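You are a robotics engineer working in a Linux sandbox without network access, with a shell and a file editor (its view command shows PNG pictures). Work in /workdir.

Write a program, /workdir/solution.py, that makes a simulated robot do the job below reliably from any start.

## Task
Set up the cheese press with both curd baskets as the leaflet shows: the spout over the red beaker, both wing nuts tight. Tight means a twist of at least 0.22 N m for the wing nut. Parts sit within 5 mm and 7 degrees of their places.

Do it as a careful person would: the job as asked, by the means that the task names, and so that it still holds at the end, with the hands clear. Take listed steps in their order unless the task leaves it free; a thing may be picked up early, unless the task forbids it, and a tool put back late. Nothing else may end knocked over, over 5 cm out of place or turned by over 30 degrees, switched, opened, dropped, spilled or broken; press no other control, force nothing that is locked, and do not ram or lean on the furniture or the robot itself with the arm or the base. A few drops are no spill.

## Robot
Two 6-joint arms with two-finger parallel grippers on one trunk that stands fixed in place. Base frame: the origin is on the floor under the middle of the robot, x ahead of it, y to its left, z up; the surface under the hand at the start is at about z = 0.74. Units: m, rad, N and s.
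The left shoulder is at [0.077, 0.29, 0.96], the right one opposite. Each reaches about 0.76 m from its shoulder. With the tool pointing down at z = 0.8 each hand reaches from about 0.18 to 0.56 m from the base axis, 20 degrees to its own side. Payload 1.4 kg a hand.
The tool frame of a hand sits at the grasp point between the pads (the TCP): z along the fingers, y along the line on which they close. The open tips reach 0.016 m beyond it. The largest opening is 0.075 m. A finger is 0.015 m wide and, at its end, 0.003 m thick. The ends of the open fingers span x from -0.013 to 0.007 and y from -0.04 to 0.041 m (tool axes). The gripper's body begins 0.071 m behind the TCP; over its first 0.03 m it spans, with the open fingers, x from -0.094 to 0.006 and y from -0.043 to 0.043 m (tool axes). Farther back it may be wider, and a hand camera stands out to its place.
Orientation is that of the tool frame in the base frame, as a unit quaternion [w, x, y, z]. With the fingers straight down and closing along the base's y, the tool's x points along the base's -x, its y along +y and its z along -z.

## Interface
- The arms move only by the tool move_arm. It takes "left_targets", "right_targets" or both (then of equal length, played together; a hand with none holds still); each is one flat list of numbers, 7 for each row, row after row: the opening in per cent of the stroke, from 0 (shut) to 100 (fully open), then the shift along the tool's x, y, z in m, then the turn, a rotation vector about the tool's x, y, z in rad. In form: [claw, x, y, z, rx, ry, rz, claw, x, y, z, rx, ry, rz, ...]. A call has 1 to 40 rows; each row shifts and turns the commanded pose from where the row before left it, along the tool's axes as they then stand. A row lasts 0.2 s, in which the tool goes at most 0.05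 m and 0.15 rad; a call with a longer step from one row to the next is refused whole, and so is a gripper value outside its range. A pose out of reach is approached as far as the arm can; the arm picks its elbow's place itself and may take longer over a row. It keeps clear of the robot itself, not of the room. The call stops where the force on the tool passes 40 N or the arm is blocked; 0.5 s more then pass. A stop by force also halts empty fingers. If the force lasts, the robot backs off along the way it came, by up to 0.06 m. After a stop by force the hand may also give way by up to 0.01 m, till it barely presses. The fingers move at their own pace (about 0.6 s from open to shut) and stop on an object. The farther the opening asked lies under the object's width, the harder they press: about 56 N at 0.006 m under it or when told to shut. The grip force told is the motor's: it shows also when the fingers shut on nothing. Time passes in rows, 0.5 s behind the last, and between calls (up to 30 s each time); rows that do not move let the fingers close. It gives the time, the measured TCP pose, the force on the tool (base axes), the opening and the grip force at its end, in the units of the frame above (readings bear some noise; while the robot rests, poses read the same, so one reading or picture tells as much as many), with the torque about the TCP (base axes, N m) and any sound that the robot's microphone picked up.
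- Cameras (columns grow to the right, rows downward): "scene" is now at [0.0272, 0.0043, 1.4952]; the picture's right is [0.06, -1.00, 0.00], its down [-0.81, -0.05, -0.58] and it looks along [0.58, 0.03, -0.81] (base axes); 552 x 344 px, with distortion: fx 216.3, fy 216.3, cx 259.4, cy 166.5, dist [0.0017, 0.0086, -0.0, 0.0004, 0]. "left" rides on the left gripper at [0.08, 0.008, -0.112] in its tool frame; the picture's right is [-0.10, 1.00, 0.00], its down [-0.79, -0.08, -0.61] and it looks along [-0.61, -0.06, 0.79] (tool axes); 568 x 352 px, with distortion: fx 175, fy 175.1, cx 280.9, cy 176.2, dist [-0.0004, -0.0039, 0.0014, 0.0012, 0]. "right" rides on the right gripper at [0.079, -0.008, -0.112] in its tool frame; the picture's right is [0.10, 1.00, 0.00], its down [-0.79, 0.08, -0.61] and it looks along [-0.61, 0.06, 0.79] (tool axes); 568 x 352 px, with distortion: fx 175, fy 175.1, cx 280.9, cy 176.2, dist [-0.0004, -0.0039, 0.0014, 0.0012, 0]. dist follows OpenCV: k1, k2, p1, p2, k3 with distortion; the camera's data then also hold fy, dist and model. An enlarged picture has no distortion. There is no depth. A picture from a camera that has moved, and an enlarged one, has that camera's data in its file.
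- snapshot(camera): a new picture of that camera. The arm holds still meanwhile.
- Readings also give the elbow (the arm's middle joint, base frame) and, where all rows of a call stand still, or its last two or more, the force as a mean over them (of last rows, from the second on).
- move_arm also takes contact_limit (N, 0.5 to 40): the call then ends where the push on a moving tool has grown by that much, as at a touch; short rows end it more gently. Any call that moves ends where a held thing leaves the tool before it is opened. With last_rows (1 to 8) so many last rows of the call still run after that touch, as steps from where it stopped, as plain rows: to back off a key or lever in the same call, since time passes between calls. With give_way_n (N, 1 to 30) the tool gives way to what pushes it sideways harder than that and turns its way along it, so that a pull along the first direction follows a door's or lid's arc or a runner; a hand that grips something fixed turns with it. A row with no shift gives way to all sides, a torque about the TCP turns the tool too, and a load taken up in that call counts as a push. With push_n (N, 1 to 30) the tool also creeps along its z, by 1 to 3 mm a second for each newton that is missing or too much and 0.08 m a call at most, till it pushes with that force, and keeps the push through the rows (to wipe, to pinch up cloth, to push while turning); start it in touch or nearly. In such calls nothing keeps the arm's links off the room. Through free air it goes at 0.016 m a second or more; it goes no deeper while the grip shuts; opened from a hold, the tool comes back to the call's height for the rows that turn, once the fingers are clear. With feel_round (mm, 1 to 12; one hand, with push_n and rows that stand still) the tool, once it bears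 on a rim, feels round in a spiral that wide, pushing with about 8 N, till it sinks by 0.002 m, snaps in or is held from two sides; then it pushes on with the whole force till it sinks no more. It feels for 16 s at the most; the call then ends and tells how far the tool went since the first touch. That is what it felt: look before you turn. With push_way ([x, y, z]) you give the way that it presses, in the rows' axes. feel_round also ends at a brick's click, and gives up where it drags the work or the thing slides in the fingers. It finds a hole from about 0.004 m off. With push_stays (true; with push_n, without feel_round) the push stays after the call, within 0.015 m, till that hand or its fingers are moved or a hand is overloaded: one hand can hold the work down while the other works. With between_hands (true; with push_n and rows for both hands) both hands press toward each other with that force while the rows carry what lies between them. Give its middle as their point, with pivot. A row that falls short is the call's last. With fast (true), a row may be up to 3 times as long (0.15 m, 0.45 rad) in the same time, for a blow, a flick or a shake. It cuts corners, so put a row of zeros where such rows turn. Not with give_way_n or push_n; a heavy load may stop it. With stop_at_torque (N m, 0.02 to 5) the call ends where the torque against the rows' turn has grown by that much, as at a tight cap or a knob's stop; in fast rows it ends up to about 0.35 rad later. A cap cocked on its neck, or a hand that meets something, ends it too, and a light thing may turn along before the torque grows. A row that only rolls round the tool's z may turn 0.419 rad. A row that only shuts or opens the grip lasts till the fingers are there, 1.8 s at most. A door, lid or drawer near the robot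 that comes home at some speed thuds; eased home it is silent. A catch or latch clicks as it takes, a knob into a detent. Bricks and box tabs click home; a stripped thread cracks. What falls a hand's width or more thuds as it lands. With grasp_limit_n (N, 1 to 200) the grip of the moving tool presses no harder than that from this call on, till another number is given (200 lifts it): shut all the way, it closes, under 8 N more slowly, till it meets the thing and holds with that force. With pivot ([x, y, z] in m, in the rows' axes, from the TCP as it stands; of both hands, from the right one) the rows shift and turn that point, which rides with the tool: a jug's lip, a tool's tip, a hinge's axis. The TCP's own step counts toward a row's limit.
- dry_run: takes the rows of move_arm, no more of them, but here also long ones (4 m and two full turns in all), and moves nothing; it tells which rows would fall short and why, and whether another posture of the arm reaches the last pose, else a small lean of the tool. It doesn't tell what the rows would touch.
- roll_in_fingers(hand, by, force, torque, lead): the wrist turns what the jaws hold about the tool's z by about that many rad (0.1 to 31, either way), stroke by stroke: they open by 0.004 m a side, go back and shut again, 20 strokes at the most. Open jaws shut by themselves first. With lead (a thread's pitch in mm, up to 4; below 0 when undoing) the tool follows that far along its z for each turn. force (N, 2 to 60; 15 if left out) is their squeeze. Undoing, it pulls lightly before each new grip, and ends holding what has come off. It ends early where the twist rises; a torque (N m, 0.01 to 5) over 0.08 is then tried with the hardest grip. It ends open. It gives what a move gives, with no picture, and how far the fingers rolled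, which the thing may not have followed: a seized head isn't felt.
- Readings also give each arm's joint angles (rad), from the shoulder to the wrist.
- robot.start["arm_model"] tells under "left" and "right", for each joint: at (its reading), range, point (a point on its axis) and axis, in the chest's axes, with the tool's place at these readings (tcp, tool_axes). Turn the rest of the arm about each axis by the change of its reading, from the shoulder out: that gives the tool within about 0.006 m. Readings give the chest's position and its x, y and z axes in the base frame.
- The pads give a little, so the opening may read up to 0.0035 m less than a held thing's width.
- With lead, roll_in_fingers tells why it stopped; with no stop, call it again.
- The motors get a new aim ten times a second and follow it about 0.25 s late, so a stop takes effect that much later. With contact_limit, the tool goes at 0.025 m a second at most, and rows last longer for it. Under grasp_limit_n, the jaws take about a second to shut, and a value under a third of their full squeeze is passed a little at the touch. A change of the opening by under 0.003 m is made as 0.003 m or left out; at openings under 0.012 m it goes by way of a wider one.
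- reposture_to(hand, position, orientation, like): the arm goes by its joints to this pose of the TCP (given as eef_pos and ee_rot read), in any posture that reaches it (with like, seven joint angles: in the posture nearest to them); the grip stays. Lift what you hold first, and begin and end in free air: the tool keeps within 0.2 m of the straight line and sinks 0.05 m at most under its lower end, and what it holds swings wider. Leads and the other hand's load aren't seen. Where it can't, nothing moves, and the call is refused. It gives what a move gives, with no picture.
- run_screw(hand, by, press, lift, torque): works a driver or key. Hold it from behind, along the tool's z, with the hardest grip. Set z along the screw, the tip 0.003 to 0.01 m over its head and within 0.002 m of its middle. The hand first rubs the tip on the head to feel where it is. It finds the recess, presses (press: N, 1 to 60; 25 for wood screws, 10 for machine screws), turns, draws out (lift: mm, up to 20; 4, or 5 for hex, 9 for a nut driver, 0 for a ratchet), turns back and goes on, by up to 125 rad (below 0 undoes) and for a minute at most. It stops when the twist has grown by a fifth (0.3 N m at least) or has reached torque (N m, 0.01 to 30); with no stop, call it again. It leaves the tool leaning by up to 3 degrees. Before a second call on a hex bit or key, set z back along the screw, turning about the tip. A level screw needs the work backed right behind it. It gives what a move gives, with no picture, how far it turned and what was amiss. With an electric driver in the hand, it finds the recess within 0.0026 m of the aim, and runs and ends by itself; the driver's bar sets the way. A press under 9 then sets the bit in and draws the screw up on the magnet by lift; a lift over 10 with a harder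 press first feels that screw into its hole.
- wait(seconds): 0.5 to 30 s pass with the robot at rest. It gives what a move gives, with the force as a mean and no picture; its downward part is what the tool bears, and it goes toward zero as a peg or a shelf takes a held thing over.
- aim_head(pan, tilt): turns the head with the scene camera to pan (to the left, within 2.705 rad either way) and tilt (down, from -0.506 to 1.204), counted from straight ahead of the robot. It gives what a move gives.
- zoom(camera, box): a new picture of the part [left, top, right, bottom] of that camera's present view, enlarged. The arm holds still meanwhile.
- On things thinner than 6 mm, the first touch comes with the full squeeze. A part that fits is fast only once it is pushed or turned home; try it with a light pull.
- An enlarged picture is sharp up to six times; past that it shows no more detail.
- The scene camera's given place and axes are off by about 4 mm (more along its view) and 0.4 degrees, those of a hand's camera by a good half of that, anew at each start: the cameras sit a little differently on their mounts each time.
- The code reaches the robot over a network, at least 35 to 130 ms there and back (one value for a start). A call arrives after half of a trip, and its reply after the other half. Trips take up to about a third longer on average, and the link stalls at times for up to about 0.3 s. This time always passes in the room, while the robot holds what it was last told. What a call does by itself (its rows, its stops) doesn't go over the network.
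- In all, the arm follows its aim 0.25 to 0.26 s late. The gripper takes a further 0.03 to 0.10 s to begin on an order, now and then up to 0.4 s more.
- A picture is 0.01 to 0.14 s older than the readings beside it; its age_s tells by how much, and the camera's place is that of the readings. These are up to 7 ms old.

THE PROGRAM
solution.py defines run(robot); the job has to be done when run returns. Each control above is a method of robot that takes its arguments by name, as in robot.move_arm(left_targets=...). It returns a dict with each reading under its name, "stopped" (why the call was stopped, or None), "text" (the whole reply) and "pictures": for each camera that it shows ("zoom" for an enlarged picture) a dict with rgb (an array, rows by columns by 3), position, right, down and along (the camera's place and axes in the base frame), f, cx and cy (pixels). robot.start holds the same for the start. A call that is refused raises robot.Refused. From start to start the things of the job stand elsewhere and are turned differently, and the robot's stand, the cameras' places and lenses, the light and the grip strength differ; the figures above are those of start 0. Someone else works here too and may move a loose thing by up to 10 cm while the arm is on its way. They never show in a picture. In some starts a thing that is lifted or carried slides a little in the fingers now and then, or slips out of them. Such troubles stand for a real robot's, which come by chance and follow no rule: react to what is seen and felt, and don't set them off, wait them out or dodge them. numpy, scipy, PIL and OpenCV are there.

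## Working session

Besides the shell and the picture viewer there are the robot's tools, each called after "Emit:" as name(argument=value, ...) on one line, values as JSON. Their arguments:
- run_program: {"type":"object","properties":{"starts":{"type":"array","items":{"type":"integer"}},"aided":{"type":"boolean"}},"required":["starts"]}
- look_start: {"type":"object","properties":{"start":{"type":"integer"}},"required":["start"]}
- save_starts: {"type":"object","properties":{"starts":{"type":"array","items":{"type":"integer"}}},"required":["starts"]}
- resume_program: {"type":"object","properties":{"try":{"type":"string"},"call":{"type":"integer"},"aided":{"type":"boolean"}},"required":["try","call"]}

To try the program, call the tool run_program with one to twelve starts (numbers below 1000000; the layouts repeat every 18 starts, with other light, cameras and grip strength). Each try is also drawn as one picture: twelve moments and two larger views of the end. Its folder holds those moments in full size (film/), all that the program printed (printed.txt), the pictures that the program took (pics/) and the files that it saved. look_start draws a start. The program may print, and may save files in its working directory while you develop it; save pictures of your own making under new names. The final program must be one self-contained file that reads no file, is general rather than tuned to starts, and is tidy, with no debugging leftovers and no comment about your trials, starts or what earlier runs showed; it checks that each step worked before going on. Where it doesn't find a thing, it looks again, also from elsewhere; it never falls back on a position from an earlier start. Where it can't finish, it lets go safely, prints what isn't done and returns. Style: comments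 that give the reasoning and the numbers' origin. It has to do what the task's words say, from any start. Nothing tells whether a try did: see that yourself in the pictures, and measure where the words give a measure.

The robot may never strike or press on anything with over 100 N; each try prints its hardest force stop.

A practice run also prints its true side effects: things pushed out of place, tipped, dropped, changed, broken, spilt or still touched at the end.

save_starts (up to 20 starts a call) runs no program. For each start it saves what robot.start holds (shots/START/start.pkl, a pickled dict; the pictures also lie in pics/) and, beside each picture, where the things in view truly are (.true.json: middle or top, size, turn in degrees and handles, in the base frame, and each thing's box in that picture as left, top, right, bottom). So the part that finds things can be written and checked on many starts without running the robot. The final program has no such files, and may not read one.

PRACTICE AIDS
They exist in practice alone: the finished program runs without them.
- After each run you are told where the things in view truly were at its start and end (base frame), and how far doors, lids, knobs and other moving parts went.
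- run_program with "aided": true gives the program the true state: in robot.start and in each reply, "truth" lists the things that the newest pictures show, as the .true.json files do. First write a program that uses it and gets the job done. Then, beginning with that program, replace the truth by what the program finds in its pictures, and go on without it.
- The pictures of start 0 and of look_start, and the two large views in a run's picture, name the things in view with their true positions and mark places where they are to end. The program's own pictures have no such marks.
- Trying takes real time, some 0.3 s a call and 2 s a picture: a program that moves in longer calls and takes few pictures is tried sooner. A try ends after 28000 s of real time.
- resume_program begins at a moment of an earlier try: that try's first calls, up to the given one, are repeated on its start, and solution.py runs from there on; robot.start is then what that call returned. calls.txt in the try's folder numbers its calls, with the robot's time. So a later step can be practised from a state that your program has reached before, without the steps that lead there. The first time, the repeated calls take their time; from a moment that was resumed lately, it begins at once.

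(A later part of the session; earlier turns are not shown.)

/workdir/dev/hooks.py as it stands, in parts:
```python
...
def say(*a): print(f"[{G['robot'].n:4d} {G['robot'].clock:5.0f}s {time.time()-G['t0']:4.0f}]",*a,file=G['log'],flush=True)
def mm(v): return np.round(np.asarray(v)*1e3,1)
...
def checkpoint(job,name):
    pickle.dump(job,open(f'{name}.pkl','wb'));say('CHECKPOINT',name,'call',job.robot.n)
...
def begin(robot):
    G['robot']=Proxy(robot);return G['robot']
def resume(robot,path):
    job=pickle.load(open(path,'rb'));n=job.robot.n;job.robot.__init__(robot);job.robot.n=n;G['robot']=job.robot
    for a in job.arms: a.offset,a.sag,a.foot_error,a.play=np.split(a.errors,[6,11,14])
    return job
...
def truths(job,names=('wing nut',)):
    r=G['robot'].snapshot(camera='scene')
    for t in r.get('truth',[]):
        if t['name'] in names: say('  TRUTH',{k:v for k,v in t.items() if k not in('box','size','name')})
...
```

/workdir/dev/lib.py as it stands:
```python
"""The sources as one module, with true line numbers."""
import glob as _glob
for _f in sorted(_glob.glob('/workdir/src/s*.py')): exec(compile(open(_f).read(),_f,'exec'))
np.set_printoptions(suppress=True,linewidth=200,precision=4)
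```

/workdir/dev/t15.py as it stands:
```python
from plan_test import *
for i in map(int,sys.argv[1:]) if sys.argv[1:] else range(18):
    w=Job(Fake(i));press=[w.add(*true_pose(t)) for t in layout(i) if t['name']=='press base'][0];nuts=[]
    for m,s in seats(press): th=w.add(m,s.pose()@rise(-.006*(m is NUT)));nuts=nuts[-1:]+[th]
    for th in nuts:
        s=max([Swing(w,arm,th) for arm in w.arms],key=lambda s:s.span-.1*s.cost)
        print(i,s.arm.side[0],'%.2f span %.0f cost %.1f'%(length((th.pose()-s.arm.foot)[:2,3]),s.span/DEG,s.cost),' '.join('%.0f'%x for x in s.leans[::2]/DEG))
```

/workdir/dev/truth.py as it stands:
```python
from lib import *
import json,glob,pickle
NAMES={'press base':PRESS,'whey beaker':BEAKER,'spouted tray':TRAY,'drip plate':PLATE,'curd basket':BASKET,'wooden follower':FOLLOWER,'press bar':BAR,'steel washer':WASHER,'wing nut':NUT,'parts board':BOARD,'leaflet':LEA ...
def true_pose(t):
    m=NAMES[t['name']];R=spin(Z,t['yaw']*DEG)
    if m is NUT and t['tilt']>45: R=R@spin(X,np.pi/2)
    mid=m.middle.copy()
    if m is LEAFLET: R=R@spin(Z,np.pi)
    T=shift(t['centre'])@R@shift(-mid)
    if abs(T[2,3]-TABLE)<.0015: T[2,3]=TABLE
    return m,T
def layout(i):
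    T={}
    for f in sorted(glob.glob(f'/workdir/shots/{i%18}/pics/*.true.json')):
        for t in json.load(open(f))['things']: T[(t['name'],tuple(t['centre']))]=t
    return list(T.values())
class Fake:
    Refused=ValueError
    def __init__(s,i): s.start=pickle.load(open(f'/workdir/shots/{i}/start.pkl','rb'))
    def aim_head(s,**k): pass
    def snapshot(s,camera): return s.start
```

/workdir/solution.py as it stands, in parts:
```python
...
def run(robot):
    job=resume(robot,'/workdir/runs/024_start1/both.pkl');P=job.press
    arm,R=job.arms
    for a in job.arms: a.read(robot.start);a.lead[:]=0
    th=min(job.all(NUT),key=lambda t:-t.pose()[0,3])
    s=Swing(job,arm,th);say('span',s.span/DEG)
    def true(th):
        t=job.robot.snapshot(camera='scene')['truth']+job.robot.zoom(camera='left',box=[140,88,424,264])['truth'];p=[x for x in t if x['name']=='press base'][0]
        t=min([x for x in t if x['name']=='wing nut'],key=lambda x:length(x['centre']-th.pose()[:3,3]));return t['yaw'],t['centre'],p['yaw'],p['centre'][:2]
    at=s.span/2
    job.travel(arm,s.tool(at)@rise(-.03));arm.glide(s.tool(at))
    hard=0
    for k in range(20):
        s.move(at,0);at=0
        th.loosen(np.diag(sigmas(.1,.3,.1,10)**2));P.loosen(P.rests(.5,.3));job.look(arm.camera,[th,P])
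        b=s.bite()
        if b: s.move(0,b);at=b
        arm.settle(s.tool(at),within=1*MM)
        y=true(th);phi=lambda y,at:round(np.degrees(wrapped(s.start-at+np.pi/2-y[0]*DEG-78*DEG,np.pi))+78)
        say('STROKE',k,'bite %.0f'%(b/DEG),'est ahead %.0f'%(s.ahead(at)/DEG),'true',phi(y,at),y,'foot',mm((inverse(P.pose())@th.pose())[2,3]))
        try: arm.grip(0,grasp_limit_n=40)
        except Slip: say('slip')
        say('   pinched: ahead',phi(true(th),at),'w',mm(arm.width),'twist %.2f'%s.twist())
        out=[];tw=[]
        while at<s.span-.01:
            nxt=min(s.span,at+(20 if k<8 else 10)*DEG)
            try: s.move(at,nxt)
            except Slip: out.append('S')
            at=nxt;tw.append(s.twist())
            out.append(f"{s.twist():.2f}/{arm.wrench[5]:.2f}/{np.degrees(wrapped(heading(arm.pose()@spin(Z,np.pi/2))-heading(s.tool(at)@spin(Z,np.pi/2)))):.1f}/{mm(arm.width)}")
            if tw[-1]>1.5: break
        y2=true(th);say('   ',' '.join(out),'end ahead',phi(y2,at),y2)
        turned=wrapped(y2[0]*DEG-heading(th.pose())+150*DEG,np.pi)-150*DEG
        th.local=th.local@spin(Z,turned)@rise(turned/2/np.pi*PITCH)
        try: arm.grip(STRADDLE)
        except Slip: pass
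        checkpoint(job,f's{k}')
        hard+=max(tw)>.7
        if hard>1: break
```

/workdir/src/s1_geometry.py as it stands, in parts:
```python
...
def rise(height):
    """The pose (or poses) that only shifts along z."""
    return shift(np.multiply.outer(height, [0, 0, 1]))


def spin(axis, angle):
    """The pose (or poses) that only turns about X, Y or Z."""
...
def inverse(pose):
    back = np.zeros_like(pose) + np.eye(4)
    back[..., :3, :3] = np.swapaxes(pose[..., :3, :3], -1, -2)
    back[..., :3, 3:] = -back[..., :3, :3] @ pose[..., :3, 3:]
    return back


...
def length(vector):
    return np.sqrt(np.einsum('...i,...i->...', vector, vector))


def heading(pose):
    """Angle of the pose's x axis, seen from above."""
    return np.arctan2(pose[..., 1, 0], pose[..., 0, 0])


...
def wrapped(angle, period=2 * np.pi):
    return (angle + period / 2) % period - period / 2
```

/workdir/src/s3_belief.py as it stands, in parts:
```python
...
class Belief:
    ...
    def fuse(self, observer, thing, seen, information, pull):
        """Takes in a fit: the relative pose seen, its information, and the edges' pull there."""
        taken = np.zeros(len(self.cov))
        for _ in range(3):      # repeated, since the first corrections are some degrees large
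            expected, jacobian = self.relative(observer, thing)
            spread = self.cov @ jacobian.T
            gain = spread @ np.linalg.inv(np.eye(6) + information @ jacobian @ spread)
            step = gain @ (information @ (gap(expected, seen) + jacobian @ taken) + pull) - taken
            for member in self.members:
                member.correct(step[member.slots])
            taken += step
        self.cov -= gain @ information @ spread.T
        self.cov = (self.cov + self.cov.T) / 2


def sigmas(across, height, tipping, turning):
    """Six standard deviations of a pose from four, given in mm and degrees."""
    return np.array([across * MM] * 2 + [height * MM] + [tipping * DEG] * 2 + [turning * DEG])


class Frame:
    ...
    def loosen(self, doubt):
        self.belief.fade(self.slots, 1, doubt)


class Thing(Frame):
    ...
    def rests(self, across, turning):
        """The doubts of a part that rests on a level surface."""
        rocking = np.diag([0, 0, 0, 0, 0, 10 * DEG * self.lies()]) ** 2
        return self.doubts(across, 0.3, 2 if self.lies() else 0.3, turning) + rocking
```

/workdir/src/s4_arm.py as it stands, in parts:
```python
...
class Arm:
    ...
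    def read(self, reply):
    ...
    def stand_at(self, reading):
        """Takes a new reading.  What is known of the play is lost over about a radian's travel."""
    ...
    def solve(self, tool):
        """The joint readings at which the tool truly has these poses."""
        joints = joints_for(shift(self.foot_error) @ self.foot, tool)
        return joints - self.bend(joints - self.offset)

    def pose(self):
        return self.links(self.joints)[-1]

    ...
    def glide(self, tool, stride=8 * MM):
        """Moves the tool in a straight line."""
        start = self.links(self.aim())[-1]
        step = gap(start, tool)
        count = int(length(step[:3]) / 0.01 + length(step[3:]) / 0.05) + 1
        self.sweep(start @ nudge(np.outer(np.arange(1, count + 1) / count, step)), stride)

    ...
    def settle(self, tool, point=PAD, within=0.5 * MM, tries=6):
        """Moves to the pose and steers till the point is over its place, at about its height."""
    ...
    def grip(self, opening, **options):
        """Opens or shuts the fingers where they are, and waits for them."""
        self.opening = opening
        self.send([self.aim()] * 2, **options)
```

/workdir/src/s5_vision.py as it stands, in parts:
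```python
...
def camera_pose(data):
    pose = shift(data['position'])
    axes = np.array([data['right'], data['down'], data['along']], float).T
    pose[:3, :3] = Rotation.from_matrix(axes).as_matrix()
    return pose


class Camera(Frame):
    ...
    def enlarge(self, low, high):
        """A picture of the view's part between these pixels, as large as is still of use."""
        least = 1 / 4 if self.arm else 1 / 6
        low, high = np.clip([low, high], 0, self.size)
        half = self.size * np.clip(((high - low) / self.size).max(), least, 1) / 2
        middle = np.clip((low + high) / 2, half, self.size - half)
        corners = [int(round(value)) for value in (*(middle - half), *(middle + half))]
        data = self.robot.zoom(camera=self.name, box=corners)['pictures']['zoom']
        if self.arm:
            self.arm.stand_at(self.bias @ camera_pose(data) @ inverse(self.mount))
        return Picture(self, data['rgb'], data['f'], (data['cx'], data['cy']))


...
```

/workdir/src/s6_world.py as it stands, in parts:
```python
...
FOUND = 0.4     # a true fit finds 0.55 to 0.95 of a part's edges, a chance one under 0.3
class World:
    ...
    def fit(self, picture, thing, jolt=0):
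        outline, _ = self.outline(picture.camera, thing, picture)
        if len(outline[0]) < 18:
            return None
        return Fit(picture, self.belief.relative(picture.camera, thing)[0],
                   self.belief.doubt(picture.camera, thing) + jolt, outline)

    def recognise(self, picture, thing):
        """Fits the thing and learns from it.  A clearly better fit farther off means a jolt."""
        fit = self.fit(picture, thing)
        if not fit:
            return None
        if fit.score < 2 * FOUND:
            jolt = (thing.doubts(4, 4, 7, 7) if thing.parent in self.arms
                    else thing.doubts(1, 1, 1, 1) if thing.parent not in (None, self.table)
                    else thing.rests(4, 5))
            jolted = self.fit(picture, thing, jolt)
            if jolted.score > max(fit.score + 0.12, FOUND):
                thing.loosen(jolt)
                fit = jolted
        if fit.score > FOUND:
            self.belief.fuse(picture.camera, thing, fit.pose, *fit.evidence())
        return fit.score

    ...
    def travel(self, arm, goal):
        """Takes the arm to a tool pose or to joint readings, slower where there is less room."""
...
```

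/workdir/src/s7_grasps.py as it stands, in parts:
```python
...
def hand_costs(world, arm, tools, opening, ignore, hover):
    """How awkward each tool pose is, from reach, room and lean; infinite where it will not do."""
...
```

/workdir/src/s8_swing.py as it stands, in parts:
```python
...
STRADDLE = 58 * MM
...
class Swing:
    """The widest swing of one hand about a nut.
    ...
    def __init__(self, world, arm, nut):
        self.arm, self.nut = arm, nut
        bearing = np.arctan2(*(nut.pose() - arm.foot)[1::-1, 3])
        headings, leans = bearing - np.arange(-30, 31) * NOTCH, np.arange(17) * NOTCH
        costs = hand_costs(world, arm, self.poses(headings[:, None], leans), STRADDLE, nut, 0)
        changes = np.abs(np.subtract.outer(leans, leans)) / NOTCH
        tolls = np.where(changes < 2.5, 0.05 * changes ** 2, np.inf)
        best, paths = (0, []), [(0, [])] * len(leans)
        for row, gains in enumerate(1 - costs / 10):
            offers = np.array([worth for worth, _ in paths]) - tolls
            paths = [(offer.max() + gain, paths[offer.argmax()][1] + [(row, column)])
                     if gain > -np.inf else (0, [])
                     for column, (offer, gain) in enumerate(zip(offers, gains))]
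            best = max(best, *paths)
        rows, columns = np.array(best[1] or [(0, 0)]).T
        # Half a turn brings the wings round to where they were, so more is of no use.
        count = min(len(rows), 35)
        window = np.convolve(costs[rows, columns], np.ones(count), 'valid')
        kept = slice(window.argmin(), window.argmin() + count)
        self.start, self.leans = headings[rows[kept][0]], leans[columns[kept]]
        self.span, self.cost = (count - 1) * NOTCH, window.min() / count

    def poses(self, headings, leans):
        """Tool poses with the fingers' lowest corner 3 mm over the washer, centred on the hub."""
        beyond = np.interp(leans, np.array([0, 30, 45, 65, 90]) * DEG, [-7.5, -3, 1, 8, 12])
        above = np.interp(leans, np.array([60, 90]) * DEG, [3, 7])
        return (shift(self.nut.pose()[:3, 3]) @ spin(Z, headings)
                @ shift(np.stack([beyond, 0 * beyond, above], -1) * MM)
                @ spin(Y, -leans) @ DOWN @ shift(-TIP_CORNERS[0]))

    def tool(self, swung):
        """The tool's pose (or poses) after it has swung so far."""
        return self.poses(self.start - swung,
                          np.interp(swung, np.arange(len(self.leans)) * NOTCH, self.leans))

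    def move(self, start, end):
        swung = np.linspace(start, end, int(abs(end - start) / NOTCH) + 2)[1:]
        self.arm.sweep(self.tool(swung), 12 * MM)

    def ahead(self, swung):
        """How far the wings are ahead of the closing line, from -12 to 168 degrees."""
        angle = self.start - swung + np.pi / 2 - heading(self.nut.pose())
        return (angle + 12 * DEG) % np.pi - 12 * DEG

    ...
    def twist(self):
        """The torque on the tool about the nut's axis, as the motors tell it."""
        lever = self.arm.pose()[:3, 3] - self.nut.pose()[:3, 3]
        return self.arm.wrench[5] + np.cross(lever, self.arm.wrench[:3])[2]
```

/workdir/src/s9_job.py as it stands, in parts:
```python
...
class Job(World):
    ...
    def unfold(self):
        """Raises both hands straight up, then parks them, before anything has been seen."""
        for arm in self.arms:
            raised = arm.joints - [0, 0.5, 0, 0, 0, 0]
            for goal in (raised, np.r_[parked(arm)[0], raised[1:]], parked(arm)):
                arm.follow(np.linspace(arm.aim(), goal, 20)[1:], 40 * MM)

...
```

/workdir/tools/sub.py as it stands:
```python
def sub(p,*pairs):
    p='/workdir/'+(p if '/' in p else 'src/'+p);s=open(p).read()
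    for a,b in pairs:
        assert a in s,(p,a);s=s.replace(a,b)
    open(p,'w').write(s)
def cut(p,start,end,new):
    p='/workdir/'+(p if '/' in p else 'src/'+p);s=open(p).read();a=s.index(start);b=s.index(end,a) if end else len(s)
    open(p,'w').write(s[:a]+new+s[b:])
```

```bash
cd /workdir
python - <<'E'
import sys;sys.path.insert(0,'tools')
from sub import *
sub('s5_vision.py',("""        data = self.robot.zoom(camera=self.name, box=corners)['pictures']['zoom']
        if self.arm:
            self.arm.stand_at(self.bias @ camera_pose(data) @ inverse(self.mount))
""","""        for _ in range(3):
            data = self.robot.zoom(camera=self.name, box=corners)['pictures']['zoom']
            if not self.arm:
                break
            before = self.pose()
            self.arm.stand_at(self.bias @ camera_pose(data) @ inverse(self.mount))
            # A picture is older than the place that it tells, so the arm has to be at rest.
            if length(gap(before, self.pose())[:3]) < 0.6 * MM:
                break
            self.arm.read(self.robot.wait(seconds=0.5))
"""))
sub('s6_world.py',("max(fit.score + 0.12, FOUND)","max(fit.score, FOUND) + 0.12"))
sub('s8_swing.py',("""        costs = hand_costs(world, arm, self.poses(headings[:, None], leans), STRADDLE, nut, 0)
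""","""        tools = self.poses(headings[:, None], leans)
        costs = hand_costs(world, arm, tools, STRADDLE, nut, 0)
        costs[arm.solve(tools)[..., 2] < -0.72] = np.inf    # a swing overshoots at the elbow
"""))
s=open('solution.py').read()
s=s.replace("024_start1/both.pkl","025_start1/s1.pkl").replace("""    at=s.span/2
    job.travel(arm,s.tool(at)@rise(-.03));arm.glide(s.tool(at))
""","""    at=s.span
    arm.glide(s.tool(at))
""").replace("s.move(at,0);at=0","s.move(at,s.span/2);at=s.span/2").replace("[th,P])","[th])").replace("if b: s.move(0,b);at=b","s.move(at,b);at=b").replace("range(20)","range(2,24)").replace("20 if k<8 else 10","20 if k<12 else 10")
s=s.replace("        checkpoint(job,f's{k}')","        if k%4==0: checkpoint(job,f's{k}')")
s=s.replace("""+job.robot.zoom(camera='left',box=[140,88,424,264])['truth']""","")
s=s.replace("t=job.robot.snapshot(camera='scene')['truth']","t=job.robot.snapshot(camera='left')['truth']+job.robot.snapshot(camera='scene')['truth']")
open('solution.py','w').write(s)
E
python dev/t15.py | awk '$3>0.44' | cut -c1-90
```

```text
1 l 0.54 span 130 cost 1.3 65 50 45 40 35 35 35 35 35 35 40 45 55 65
3 l 0.47 span 150 cost 1.0 40 30 25 25 25 25 25 25 25 25 25 25 25 25 30 40
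4 r 0.58 span 130 cost 1.6 80 70 60 50 45 45 45 45 45 45 50 60 70 80
5 r 0.45 span 160 cost 0.9 25 25 25 25 25 25 25 25 25 25 25 25 25 25 25 25 25
6 r 0.53 span 140 cost 1.4 75 65 55 45 40 40 40 40 40 40 40 45 55 65 75
6 l 0.50 span 140 cost 1.0 50 40 35 30 30 30 30 30 30 30 30 30 35 40 50
7 r 0.56 span 130 cost 1.4 70 60 50 40 40 40 40 40 40 40 40 50 60 70
7 l 0.52 span 140 cost 1.2 65 55 45 35 35 35 35 35 35 35 35 35 45 55 65
8 l 0.46 span 150 cost 0.9 30 25 25 25 25 25 25 25 25 25 25 25 25 25 25 30
9 l 0.47 span 150 cost 0.9 35 30 25 25 25 25 25 25 25 25 25 25 25 25 30 35
11 l 0.46 span 160 cost 0.9 35 30 25 25 25 25 25 25 25 25 25 25 25 25 25 30 35
12 l 0.53 span 140 cost 1.3 75 65 55 45 35 35 35 35 35 35 35 45 55 65 75
13 l 0.60 span 65 cost 1.6 45 45 45 50 50 60 70
15 l 0.49 span 140 cost 1.0 60 50 40 30 30 30 30 30 30 30 30 30 30 30 35
16 l 0.57 span 90 cost 1.5 40 40 40 40 40 45 45 55 65 75
```

Emit:
resume_program(try="025_start1", call=1050, aided=true)

```text
start 1: the program ran to its end; ended at 1703 s after 539 calls; force stops 0; side effects: none; picture: runs/026_start1/film.png
truly, at the start (base frame, m): press base middle [0.451, 0.06, 0.851], turned -175.0 degrees; whey beaker middle [0.286, 0.012, 0.756], turned -163.0 degrees; spouted tray middle [0.298, -0.145, 0.749], turned -156.0 degrees; drip plate middle [0.519, -0.15, 0.752], turned -104.0 degrees; curd basket middle [0.287, 0.241, 0.766], turned 110.0 degrees; wooden follower middle [0.28, 0.418, 0.756], turned -92.0 degrees; curd basket middle [0.487, 0.249, 0.766], turned 9.0 degrees; wooden follower middle [0.559, 0.427, 0.756], turned -32.0 degrees; press bar middle [0.548, -0.377, 0.749], turned -176.0 degrees; steel washer middle [0.36, -0.291, 0.757], turned -93.0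 degrees; steel washer middle [0.407, -0.293, 0.757], turned -93.0 degrees; wing nut middle [0.492, -0.257, 0.748], turned -90.0 degrees; wing nut middle [0.312, -0.288, 0.759], turned -93.0 degrees; parts board middle [0.335, -0.289, 0.748], turned -93.0 degrees
truly, at the end (base frame, m): press base middle [0.451, 0.06, 0.851], turned -174.0 degrees; whey beaker middle [0.446, 0.118, 0.779], turned 36.0 degrees; spouted tray middle [0.452, 0.046, 0.807], turned -174.0 degrees; drip plate middle [0.455, 0.037, 0.867], turned -126.0 degrees; curd basket middle [0.454, 0.035, 0.828], turned -119.0 degrees; wooden follower middle [0.454, 0.035, 0.845], turned 156.0 degrees; curd basket middle [0.454, 0.035, 0.891], turned -10.0 degrees; wooden follower middle [0.453, 0.035, 0.909], turned -84.0 degrees; press bar middle [0.454, 0.036, 0.934], turned -174.0 degrees; steel washer middle [0.541, 0.045, 0.944], turned -117.0 degrees; wing nut middle [0.541, 0.045, 0.956], turned 103.0 degrees; wing nut middle [0.366, 0.027, 0.957], turned 58.0 degrees; leaflet middle [0.784, 0.048, 0.873], turned -106.0 degrees; parts board middle [0.335, -0.289, 0.748], turned -93.0 degrees
```

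```bash
cd /workdir; grep -v '      miss' runs/026_start1/log.txt | grep -v "settle\|grip\|CHECK" | cut -c19-330 | sed 's/\[0\.[0-9]*, 0\.[0-9]*, \(0\.[0-9]*\)\]/\1/; s/  fit [0-9]* left wing nut//' | awk '{printf "%s", $0; if ($0 ~ /end ahead|SOUND/) printf "\n"}' | sed 's/ chi=[^S]*STROKE/ K/; s/  */ /g'
```

```text
 span 135.0 n=274 sc=0.83 d=[-0.8 1.2 -0.3] [-0.6 -0.1 -0.3] K 2 bite 0 est ahead 60 true 60 (-113.0, 0.963, -175.0, [0.45, 0.058]) foot 213.5 pinched: ahead 72 w 15.0 twist -0.07 0.10/0.11/1.3/14.7 0.14/0.14/1.1/14.7 0.15/0.15/0.6/14.7 0.14/0.13/0.8/14.7 0.10/0.11/0.5/14.7 0.25/0.19/1.3/15.0 0.12/0.05/1.4/15.0 end ahead 70 (102.0, 0.963, -175.0, [0.45, 0.058])
 n=379 sc=0.78 d=[ 0. 0. -0.4] [ 0.2 -0.2 -0.8] K 3 bite 21 est ahead 5 true 4 (102.0, 0.963, -175.0, [0.45, 0.058]) foot 213.0 pinched: ahead 4 w 42.9 twist 0.01 0.07/0.06/1.4/42.9 0.12/0.13/1.2/42.9 0.08/0.06/1.7/42.9 0.13/0.18/2.0/42.9 0.20/0.13/2.4/42.9 0.18/0.11/2.4/42.9 end ahead 2 (-10.0, 0.962, -175.0, [0.45, 0.058])
 n=306 sc=0.75 d=[-0.3 0.4 -0. ] [-0.1 0.2 0.1] K 4 bite 37 est ahead 100 true 100 (-10.0, 0.962, -175.0, [0.45, 0.058]) foot 212.7 pinched: ahead 100 w 15.4 twist -0.03 0.18/0.17/1.6/15.4 0.14/0.15/1.4/15.4 -0.01/-0.01/1.3/15.4 0.12/0.12/2.4/15.2 0.14/0.04/3.0/15.2 end ahead 105 (-113.0, 0.962, -175.0, [0.45, 0.058])
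 n=273 sc=0.79 d=[-0.1 -0.5 -0.1] [-0.1 0. -0.5] K 5 bite 0 est ahead 61 true 60 (-113.0, 0.962, -175.0, [0.45, 0.058]) foot 212.3 pinched: ahead 72 w 15.0 twist -0.03 0.08/0.08/0.3/14.7 0.07/0.08/0.3/14.7 0.13/0.14/0.2/14.7 0.13/0.13/0.5/14.7 0.10/0.11/0.5/14.7 0.10/0.08/0.9/15.0 0.08/0.04/1.1/15.0 end ahead 71 (101.0, 0.961, -175.0, [0.45, 0.058])
 n=382 sc=0.75 d=[-0.3 -0.2 -0.5] [ 0.3 -0.3 -0.3] K 6 bite 21 est ahead 5 true 4 (101.0, 0.961, -175.0, [0.45, 0.058]) foot 211.7 pinched: ahead 4 w 42.9 twist 0.05 0.17/0.16/1.8/42.9 -0.00/0.00/1.4/42.9 0.16/0.14/1.5/42.9 0.23/0.17/1.6/42.9 0.14/0.09/2.1/42.9 0.24/0.14/2.1/42.9 end ahead 2 (-10.0, 0.961, -175.0, [0.45, 0.058])
 n=297 sc=0.77 d=[ 0.1 0.3 -0.1] [-0. 0.2 -0. ] K 7 bite 37 est ahead 100 true 100 (-10.0, 0.961, -175.0, [0.45, 0.058]) foot 211.4 pinched: ahead 100 w 15.6 twist 0.07 0.17/0.15/1.5/15.6 0.17/0.13/1.1/15.4 0.18/0.14/1.4/15.4 0.15/0.15/2.0/15.2 0.18/0.07/2.6/15.2 end ahead 105 (-113.0, 0.961, -175.0, [0.45, 0.058])
 n=262 sc=0.79 d=[-0. -0.1 0.7] [-0.2 -0.2 -1.2] K 8 bite 0 est ahead 61 true 60 (-113.0, 0.961, -175.0, [0.45, 0.058]) foot 211.1 pinched: ahead 72 w 14.7 twist -0.01 0.10/0.10/0.6/14.7 0.09/0.09/0.6/14.7 0.11/0.11/0.7/14.7 0.10/0.11/0.4/14.7 -0.06/-0.06/0.1/14.7 0.26/0.19/1.0/14.7 -0.05/0.00/1.0/14.7 end ahead 71 (101.0, 0.96, -175.0, [0.45, 0.058])
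 n=367 sc=0.80 d=[ 0.2 -0.3 -0.4] [ 0.3 -0.1 -0.4] K 9 bite 21 est ahead 5 true 5 (101.0, 0.96, -175.0, [0.45, 0.058]) foot 210.6 pinched: ahead 5 w 42.9 twist -0.08 0.14/0.14/1.9/42.9 0.13/0.12/1.7/42.9 0.08/0.11/1.7/42.9 0.19/0.15/1.8/42.9 0.17/0.11/2.2/42.9 0.17/0.10/2.3/42.9 end ahead 2 (-10.0, 0.96, -175.0, [0.45, 0.058])
 n=274 sc=0.80 d=[-0.1 0.3 -0.1] [-0.1 0.1 0.6] K 10 bite 36 est ahead 100 true 100 (-9.0, 0.96, -175.0, [0.45, 0.058]) foot 210.2 pinched: ahead 100 w 15.6 twist -0.04 0.11/0.11/1.6/15.4 0.06/0.07/1.7/15.4 0.13/0.17/1.7/15.4 0.13/0.20/2.4/15.2 0.29/0.14/2.9/15.2 end ahead 105 (-113.0, 0.959, -175.0, [0.45, 0.058])
 n=247 sc=0.83 d=[-0. -0.1 0. ] [-0.2 -0. -1.1] K 11 bite 0 est ahead 61 true 60 (-113.0, 0.959, -175.0, [0.45, 0.058]) foot 209.8 pinched: ahead 72 w 15.0 twist -0.00 0.13/0.13/0.2/14.7 0.13/0.13/0.8/14.7 0.11/0.12/0.8/14.7 0.12/0.10/0.6/14.7 0.11/0.08/0.5/14.7 0.16/0.12/1.1/15.0 0.12/0.06/1.5/15.2 end ahead 71 (101.0, 0.959, -175.0, [0.45, 0.058])
 n=350 sc=0.81 d=[-0.1 -0.4 0.1] [0.5 0. 0.2] K 12 bite 21 est ahead 5 true 5 (101.0, 0.959, -175.0, [0.45, 0.058]) foot 209.4 pinched: ahead 5 w 42.9 twist -0.06 0.12/0.12/1.7/42.9 0.06/0.05/1.5/42.9 0.09/0.08/1.6/42.9 0.09/0.09/1.6/42.9 0.11/0.10/1.7/42.9 0.16/0.15/1.6/42.9 -0.04/-0.01/1.8/42.9 0.10/0.13/1.8/42.9 0.05/0.09/1.7/42.9 0.10/0.09/2.6/42.9 0.06/0.10/2.3/42.9 0.15/0.08/2.4/42.9 end ahead 2 (-10.0, 0.959, -175.0, [0.45, 0.058])
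 n=273 sc=0.80 d=[ 0.2 0.2 -0.2] [-0.2 -0. -0.3] K 13 bite 37 est ahead 100 true 100 (-10.0, 0.959, -175.0, [0.45, 0.058]) foot 209.0 pinched: ahead 100 w 15.4 twist 0.00 0.01/-0.02/1.1/15.4 0.16/0.17/1.3/15.4 0.17/0.14/1.4/15.4 0.13/0.14/1.4/15.4 0.13/0.11/1.4/15.4 0.15/0.14/1.3/15.4 0.14/0.15/1.5/15.4 0.17/0.20/2.1/15.2 0.03/0.07/2.6/15.2 0.29/0.15/2.6/15.2 end ahead 105 (-113.0, 0.958, -175.0, [0.45, 0.058])
 n=250 sc=0.80 d=[ 0.2 -0.2 -0.1] [-0.2 -0.1 -1. ] K 14 bite 0 est ahead 61 true 60 (-113.0, 0.958, -175.0, [0.45, 0.058]) foot 208.6 pinched: ahead 71 w 14.5 twist 0.02 0.10/0.09/0.3/14.5 0.08/0.09/0.6/14.7 0.04/0.05/0.8/14.7 0.12/0.14/0.5/14.7 0.09/0.09/0.6/14.5 0.09/0.08/0.7/14.5 0.13/0.15/0.5/14.7 0.18/0.16/0.5/14.5 0.23/0.20/0.3/14.5 0.05/0.04/0.7/14.5 0.02/0.06/0.8/14.5 0.18/0.17/0.8/14.7 S -0.01/-0.01/0.5/2.9 0.08/0.10/-0.4/3.1 end ahead 92 (80.0, [0.54, 0.042, 0.95
 n=262 sc=0.82 d=[ 0.2 -0.2 0. ] [ 0.2 -0.2 0.5] K 15 bite 0 est ahead 47 true 47 (80.0, 0.958, -175.0, [0.45, 0.058]) foot 208.0 pinched: ahead 72 w 15.0 twist -0.01 0.15/0.09/0.4/15.0 0.07/0.08/0.8/15.0 0.11/0.11/0.8/14.7 0.12/0.12/0.8/14.7 0.10/0.10/1.2/14.7 0.11/0.13/0.9/14.7 0.14/0.14/0.7/14.7 0.07/0.06/0.9/14.7 0.17/0.12/0.8/14.7 0.24/0.18/0.6/14.7 0.06/0.10/0.8/15.0 0.27/0.18/0.7/15.2 0.19/0.12/0.8/15.2 0.08/0.03/0.6/15.2 end ahead 71 (-79.0, 0.957
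 n=331 sc=0.81 d=[ 0.2 0.1 -0. ] [ 0.1 -0.1 -0.2] K 16 bite 21 est ahead 5 true 5 (-79.0, 0.957, -175.0, [0.45, 0.058]) foot 207.4 pinched: ahead 5 w 42.9 twist -0.06 0.19/0.16/1.2/42.9 0.14/0.13/1.2/42.9 0.07/0.06/1.2/42.9 0.10/0.10/1.2/42.9 0.15/0.14/1.1/42.9 0.15/0.13/1.1/42.9 0.13/0.13/1.3/42.9 0.12/0.08/1.0/42.9 0.26/0.20/1.2/42.9 0.09/0.10/1.1/42.9 0.28/0.18/1.0/42.9 0.21/0.14/0.8/42.9 end ahead 1 (171.0, 0.957, -175.0, [0.45, 0.058])
 n=269 sc=0.77 d=[0.4 0.3 0.3] [-0.1 0. -0.1] K 17 bite 36 est ahead 100 true 100 (171.0, 0.957, -175.0, [0.45, 0.058]) foot 207.1 pinched: ahead 100 w 15.6 twist 0.01 0.16/0.14/1.0/15.6 0.14/0.13/1.2/15.6 0.18/0.17/1.0/15.6 0.23/0.20/1.0/15.6 0.20/0.19/1.3/15.6 -0.06/-0.02/1.0/15.4 0.14/0.18/0.9/15.4 0.21/0.21/1.4/15.8 0.06/0.05/1.5/15.6 0.36/0.21/1.0/15.2 end ahead 71 (101.0, 0.956, -175.0, [0.45, 0.058])
 n=339 sc=0.79 d=[-0.2 -0. -0. ] [ 0.1 0. -0.3] K 18 bite 21 est ahead 5 true 5 (101.0, 0.956, -175.0, [0.45, 0.058]) foot 206.9 pinched: ahead 5 w 42.9 twist -0.03 0.62/0.59/2.3/42.9 0.24/0.24/1.7/42.5 S -0.07/-0.07/0.2/3.1 0.11/0.12/1.1/3.1 0.15/0.16/0.8/3.1 0.16/0.16/0.8/3.1 0.04/0.04/0.5/3.1 0.16/0.18/-0.1/3.1 0.20/0.20/0.2/3.1 0.49/0.50/1.0/3.5 0.38/0.40/0.5/5.1 0.30/0.33/-0.1/5.5 end ahead 71 (101.0, 0.956, -175.0, [0.451, 0.059])
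 n=300 sc=0.78 d=[0.2 1.2 0.4] [ 0.2 -0.2 2.7] K 19 bite 18 est ahead 5 true 5 (104.0, 0.956, -175.0, [0.451, 0.059]) foot 206.4 pinched: ahead 5 w 42.9 twist -0.02 0.52/0.50/2.5/42.9 0.31/0.31/2.4/42.7 S -0.02/-0.05/-0.2/13.9 0.17/0.18/1.6/3.3 0.07/0.07/1.2/3.3 0.19/0.19/1.1/3.3 0.15/0.16/0.7/3.3 0.14/0.16/0.2/3.3 0.18/0.17/0.1/3.3 0.41/0.43/0.9/3.3 0.46/0.49/0.8/4.8 0.48/0.51/0.2/5.7 end ahead 71 (101.0, 0.956, -175.0, [0.451, 0.059])
 n=290 sc=0.77 d=[0.6 0.8 0.9] [ 0.1 -0.3 2.4] K 20 bite 19 est ahead 5 true 4 (104.0, 0.956, -175.0, [0.451, 0.059]) foot 205.8 pinched: ahead 4 w 42.9 twist -0.08 0.52/0.53/2.7/42.9 0.37/0.35/2.0/42.7 S 0.02/0.02/0.5/14.7 0.09/0.09/0.8/14.7 0.14/0.15/1.0/14.7 0.19/0.21/1.3/14.7 0.22/0.19/1.3/14.7 0.27/0.18/0.8/14.7 S 0.01/0.01/1.2/2.9 0.36/0.27/2.0/3.1 S -0.03/0.03/0.7/0.0 S -0.12/-0.04/6.9/0.0 end ahead 70 (102.0, 0.956, -175.0, [0.451, 0.059])
 n=310 sc=0.80 d=[0.2 0.2 1.2] [ 0.1 -0.2 -0.5] K 21 bite 20 est ahead 5 true 4 (102.0, 0.956, -175.0, [0.451, 0.059]) foot 205.4 pinched: ahead 4 w 42.9 twist -0.02 0.54/0.53/2.3/42.9 0.19/0.19/1.9/42.5 S -0.10/-0.11/-0.1/12.1 0.11/0.12/1.1/3.1 0.17/0.17/0.9/3.1 0.16/0.18/1.0/3.3 0.15/0.18/0.1/3.3 0.10/0.13/-0.0/3.3 0.21/0.19/0.1/3.3 0.59/0.59/0.7/3.5 0.49/0.54/-0.1/5.7 0.47/0.52/-0.4/6.6 end ahead 71 (101.0, 0.956, -174.0, [0.451, 0.059])
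 n=282 sc=0.76 d=[0.6 0.1 1. ] [ 0. -0.1 1.4] K 22 bite 19 est ahead 5 true 4 (103.0, 0.956, -174.0, [0.451, 0.059]) foot 204.9 pinched: ahead 4 w 42.9 twist 0.00 0.55/0.51/2.4/42.9 0.34/0.34/2.2/42.7 S -0.06/-0.07/0.5/5.7 0.09/0.09/1.3/2.9 0.16/0.16/1.0/2.9 0.14/0.14/1.1/2.9 0.13/0.14/0.6/2.9 0.16/0.18/0.6/3.1 -0.01/-0.05/-0.0/2.9 0.49/0.49/1.3/3.3 0.43/0.45/0.8/4.8 0.38/0.41/0.2/5.5 end ahead 71 (101.0, 0.956, -174.0, [0.451, 0.059])
 n=284 sc=0.76 d=[1. 0.5 2.4] [-0.2 -0.3 2. ] K 23 bite 19 est ahead 5 true 5 (103.0, 0.956, -174.0, [0.451, 0.059]) foot 204.7 pinched: ahead 5 w 42.9 twist -0.05 0.56/0.52/2.2/42.9 0.32/0.31/1.8/42.7 S 0.05/0.04/-0.1/11.0 0.09/0.10/1.4/3.1 0.17/0.17/1.1/3.1 0.14/0.14/1.3/3.3 0.10/0.12/0.7/3.3 0.08/0.11/0.4/3.3 0.17/0.15/0.3/3.3 0.40/0.45/1.0/3.5 0.44/0.50/0.7/5.3 0.56/0.60/-0.1/6.6 end ahead 70 (102.0, 0.956, -174.0, [0.451, 0.06])
```

```bash
cd /workdir; grep CHECK runs/026_start1/log.txt; cat > solution.py <<'E'
import sys;sys.path.insert(0,'/workdir/dev')
from hooks import *
def run(robot):
    job=resume(robot,'/workdir/runs/026_start1/s20.pkl');P=job.press
    arm,R=job.arms
    for a in job.arms: a.read(robot.start);a.lead[:]=0
    th=min(job.all(NUT),key=lambda t:t.pose()[0,3])
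    s=Swing(job,arm,th);say('span',s.span/DEG)
    def true(th):
        t=job.robot.snapshot(camera='left')['truth']
        t=min([x for x in t if x['name']=='wing nut'],key=lambda x:length(x['centre']-th.pose()[:3,3]));return t['yaw'],t['centre'][2]
    at=s.span/2
    job.travel(arm,s.tool(at)@rise(-.03));th.loosen(np.diag(sigmas(.3,.5,.1,30)**2));job.look(arm.camera,[th]);arm.glide(s.tool(at))
    def look():
        th.loosen(np.diag(sigmas(.1,.3,.1,10)**2));P.loosen(P.rests(.5,.3));job.look(arm.camera,[th]);return round(heading(th.pose())/DEG,1)
    phi=lambda y,at:round(np.degrees(wrapped(s.start-at+np.pi/2-y[0]*DEG-78*DEG,np.pi))+78)
    def move(a,b):
        try: s.move(a,b)
        except Slip: say('slip')
    for k in range(4):
        look();b=max(0,s.ahead(0)-71*DEG)
        if s.ahead(0)<30*DEG: b=s.ahead(0)+109*DEG
        s.move(at,b);at=b;arm.settle(s.tool(at),within=1*MM)
        y=true(th);say('STROKE',k,'bite %.0f'%(b/DEG),'est ahead %.0f'%(s.ahead(at)/DEG),'true',phi(y,at),y)
        try: arm.grip(0,grasp_limit_n=200)
        except Slip: say('slip')
        hard=0
        while at<s.span-.01:
            nxt=min(s.span,at+(3 if hard else 6)*DEG);move(at,nxt);at=nxt;y=true(th)
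            say(f"   at {at/DEG:.0f} tw {s.twist():.2f} Mz {arm.wrench[5]:.2f} lag {np.degrees(wrapped(heading(arm.pose()@spin(Z,np.pi/2))-heading(s.tool(at)@spin(Z,np.pi/2)))):.1f} w {mm(arm.width)}",y,phi(y,at))
            hard+=arm.wrench[5]>.3
            if hard>7 or arm.wrench[5]>1.2: break
        th.local=th.local@spin(Z,wrapped(y[0]*DEG-heading(th.pose()),np.pi))
        try: arm.grip(STRADDLE)
        except Slip: pass
        say('open',true(th),look());truths(job,('press base','wing nut'))
        if hard: break
    # undo
    b=at-wrapped(109*DEG-s.ahead(at),np.pi);s.move(at,b);at=b;arm.grip(0)
    for i in range(12):
        move(at,at-3*DEG);at-=3*DEG;y=true(th);say(f"   undo {at/DEG:.0f} tw {s.twist():.2f} Mz {arm.wrench[5]:.2f} w {mm(arm.width)}",y,phi(y,at))
E
```

```text
[1122  1229s  175] CHECKPOINT s4 call 1122
[1215  1324s  321] CHECKPOINT s8 call 1215
[1304  1412s  485] CHECKPOINT s12 call 1304
[1409  1518s  755] CHECKPOINT s16 call 1409
[1511  1621s  991] CHECKPOINT s20 call 1511
```

Emit:
resume_program(try="026_start1", call=1511, aided=true)

```text
start 1: the program crashed; ended at 1675 s after 86 calls; force stops 0; side effects: none; picture: runs/027_start1/film.png
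truly, at the start (base frame, m): press base middle [0.451, 0.06, 0.851], turned -175.0 degrees; whey beaker middle [0.286, 0.012, 0.756], turned -163.0 degrees; spouted tray middle [0.298, -0.145, 0.749], turned -156.0 degrees; drip plate middle [0.519, -0.15, 0.752], turned -104.0 degrees; curd basket middle [0.287, 0.241, 0.766], turned 110.0 degrees; wooden follower middle [0.28, 0.418, 0.756], turned -92.0 degrees; curd basket middle [0.487, 0.249, 0.766], turned 9.0 degrees; wooden follower middle [0.559, 0.427, 0.756], turned -32.0 degrees; press bar middle [0.548, -0.377, 0.749], turned -176.0 degrees; steel washer middle [0.36, -0.291, 0.757], turned -93.0 degrees; steel washer middle [0.407, -0.293, 0.757], turned -93.0 degrees; wing nut middle [0.492, -0.257, 0.748], turned -90.0 degrees; wing nut middle [0.312, -0.288, 0.759], turned -93.0 degrees; parts board middle [0.335, -0.289, 0.748], turned -93.0 degrees
truly, at the end (base frame, m): press base middle [0.459, 0.068, 0.851], turned 180.0 degrees; whey beaker middle [0.46, 0.128, 0.779], turned 29.0 degrees; spouted tray middle [0.459, 0.055, 0.807], turned 180.0 degrees; drip plate middle [0.46, 0.045, 0.866], turned -133.0 degrees; curd basket middle [0.459, 0.043, 0.827], turned -125.0 degrees; curd basket middle [0.459, 0.043, 0.891], turned -16.0 degrees; wooden follower middle [0.458, 0.044, 0.909], turned -90.0 degrees; press bar middle [0.459, 0.045, 0.934], turned 180.0 degrees; steel washer middle [0.371, 0.045, 0.944], turned -117.0 degrees; wing nut middle [0.547, 0.044, 0.956], turned 96.0 degrees; wing nut middle [0.371, 0.045, 0.956], turned -120.0 degrees; parts board middle [0.335, -0.289, 0.748], turned -93.0 degrees; leaflet middle [0.784, 0.048, 0.873], turned -106.0 degrees
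Traceback (most recent call last):
  File "solution.py", line 39, in run
    b=at-wrapped(109*DEG-s.ahead(at),np.pi);s.move(at,b);at=b;arm.grip(0)
                                            ~~~~~~^^^^^^
  File "/workdir/src/s8_swing.py", line 59, in move
    self.arm.sweep(self.tool(swung), 12 * MM)
    ~~~~~~~~~~~~~~^^^^^^^^^^^^^^^^^^^^^^^^^^^
  File "/workdir/src/s4_arm.py", line 224, in sweep
    raise Trouble(f'the {self.side} arm cannot reach that far')
lib.Trouble: the left arm cannot reach that far
```

```bash
cd /workdir; grep -v '      miss' runs/027_start1/log.txt | grep -v "settle\|grip\|CHECK" | cut -c19-200
```

```text
 span 169.99999999999997
 travel left to [0.363 0.033 0.994] q [-0.76  0.47 -0.43 -0.31 -0.    0.03]
   fit 1 left wing nut n=279 sc=0.76 d=[-1.1 -1.4  0.3] [-0.1 -0.2  2.4] chi=1.5 sig=[2.5 2.3 1.4]
   fit 2 left wing nut n=333 sc=0.76 d=[0.3 0.  0. ] [ 0.1 -0.2  0.2] chi=0.9 sig=[0.9 0.9 0.8]
 STROKE 0 bite 1 est ahead 71 true 71 (57.0, 0.957)
    at 7 tw 0.14 Mz 0.13 lag 0.8 w 14.7 (54.0, 0.957) 68
    at 13 tw 0.11 Mz 0.11 lag 0.7 w 14.7 (48.0, 0.957) 68
    at 19 tw 0.17 Mz 0.17 lag 0.8 w 14.7 (43.0, 0.957) 67
    at 25 tw 0.15 Mz 0.15 lag 0.9 w 14.7 (37.0, 0.957) 67
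    at 31 tw 0.19 Mz 0.18 lag 1.3 w 14.7 (31.0, 0.957) 67
    at 37 tw 0.20 Mz 0.21 lag 1.1 w 14.7 (25.0, 0.957) 67
    at 43 tw 0.13 Mz 0.11 lag 1.0 w 14.7 (19.0, 0.957) 67
    at 49 tw 0.07 Mz 0.08 lag 0.8 w 14.7 (13.0, 0.957) 67
    at 55 tw 0.13 Mz 0.14 lag 1.2 w 14.7 (7.0, 0.957) 67
    at 61 tw 0.16 Mz 0.16 lag 1.3 w 14.7 (1.0, 0.957) 67
    at 67 tw 0.15 Mz 0.15 lag 0.8 w 14.7 (-5.0, 0.957) 67
    at 73 tw 0.13 Mz 0.13 lag 1.3 w 14.7 (-11.0, 0.956) 67
    at 79 tw 0.17 Mz 0.17 lag 1.4 w 14.7 (-17.0, 0.956) 67
    at 85 tw 0.16 Mz 0.16 lag 1.3 w 14.7 (-23.0, 0.956) 67
    at 91 tw 0.18 Mz 0.18 lag 1.3 w 14.7 (-29.0, 0.956) 67
    at 97 tw 0.16 Mz 0.16 lag 1.1 w 14.7 (-35.0, 0.956) 67
    at 103 tw 0.16 Mz 0.16 lag 1.2 w 14.7 (-41.0, 0.956) 67
    at 109 tw 0.17 Mz 0.17 lag 1.0 w 14.7 (-47.0, 0.956) 67
    at 115 tw 0.16 Mz 0.15 lag 1.2 w 14.7 (-53.0, 0.956) 67
    at 121 tw 0.09 Mz 0.09 lag 1.3 w 14.7 (-58.0, 0.956) 66
    at 127 tw 0.16 Mz 0.17 lag 1.4 w 14.7 (-64.0, 0.956) 66
    at 133 tw 0.20 Mz 0.22 lag 1.4 w 14.7 (-70.0, 0.956) 66
    at 139 tw 0.20 Mz 0.21 lag 1.4 w 14.7 (-76.0, 0.956) 66
    at 145 tw 0.14 Mz 0.16 lag 1.3 w 14.7 (-82.0, 0.956) 66
    at 151 tw 0.17 Mz 0.19 lag 1.2 w 14.7 (-88.0, 0.956) 66
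    at 157 tw 0.20 Mz 0.18 lag 1.5 w 14.7 (-94.0, 0.956) 66
    at 163 tw 0.08 Mz 0.08 lag 2.2 w 14.7 (-100.0, 0.956) 66
    at 169 tw 0.14 Mz 0.15 lag 2.1 w 14.7 (-106.0, 0.956) 66
    at 170 tw 0.12 Mz 0.11 lag 1.8 w 14.7 (-108.0, 0.956) 66
   fit 3 left wing nut n=248 sc=0.80 d=[-0.3 -0.3  0.5] [ 0.4  0.4 -0. ] chi=1.4 sig=[1.3 1.3 1.1]
 open (-108.0, 0.956) 71.9
   TRUTH {'centre': [0.451, 0.059, 0.851], 'yaw': -175.0, 'tilt': 0, 'foot_top_z': [0.74, 0.963]}
   TRUTH {'centre': [0.365, 0.027, 0.956], 'yaw': -108.0, 'tilt': 0, 'foot_top_z': [0.945, 0.968]}
   fit 4 left wing nut n=249 sc=0.80 d=[0.1 0.1 0.1] [0.1 0.1 0. ] chi=0.5 sig=[0.8 0.8 0.7]
 STROKE 1 bite 0 est ahead 56 true 56 (-108.0, 0.956)
    at 6 tw 1.13 Mz 1.06 lag 5.9 w 15.0 (-118.0, 0.956) 60
    at 9 tw 1.30 Mz 1.19 lag 7.3 w 15.2 (-119.0, 0.957) 58
    at 12 tw 1.16 Mz 1.23 lag 7.9 w 15.4 (-121.0, 0.957) 57
   fit 5 left wing nut n=274 sc=0.32 d=[-3.1  2.  -1.1] [ 0.3 -0.3 10.2] chi=3.2 sig=[1.3 1.3 1.1]
 open (-120.0, 0.956) 59.0
   TRUTH {'centre': [0.459, 0.068, 0.851], 'yaw': 180.0, 'tilt': 0, 'foot_top_z': [0.74, 0.963]}
   TRUTH {'centre': [0.547, 0.044, 0.956], 'yaw': 96.0, 'tilt': 0, 'foot_top_z': [0.945, 0.968]}
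   TRUTH {'centre': [0.371, 0.045, 0.956], 'yaw': -120.0, 'tilt': 0, 'foot_top_z': [0.945, 0.968]}
```

```bash
cd /workdir
cat > solution.py <<'E'
import sys;sys.path.insert(0,'/workdir/dev')
from hooks import *
def run(robot):
    robot=begin(robot);job=Job(robot);job.unfold();c=job.scene;out=[]
    r=robot.snapshot(camera='scene');truth=r['truth']
    for box in [[0,0,552,344]]+[[x,y,x+184,y+115] for y in (57,143,229) for x in (10,126,242,358)]:
        d=robot.zoom(camera='scene',box=box)['pictures']['zoom'];d=dict(d);d['rgb']=cv2.imencode('.png',d['rgb'])[1];out.append((box,d))
    pickle.dump(dict(start=robot.start,plain=r,tiles=out,truth=truth,joints=[a.joints for a in job.arms]),open('data.pkl','wb'))
E
```

```text
(no output)
```

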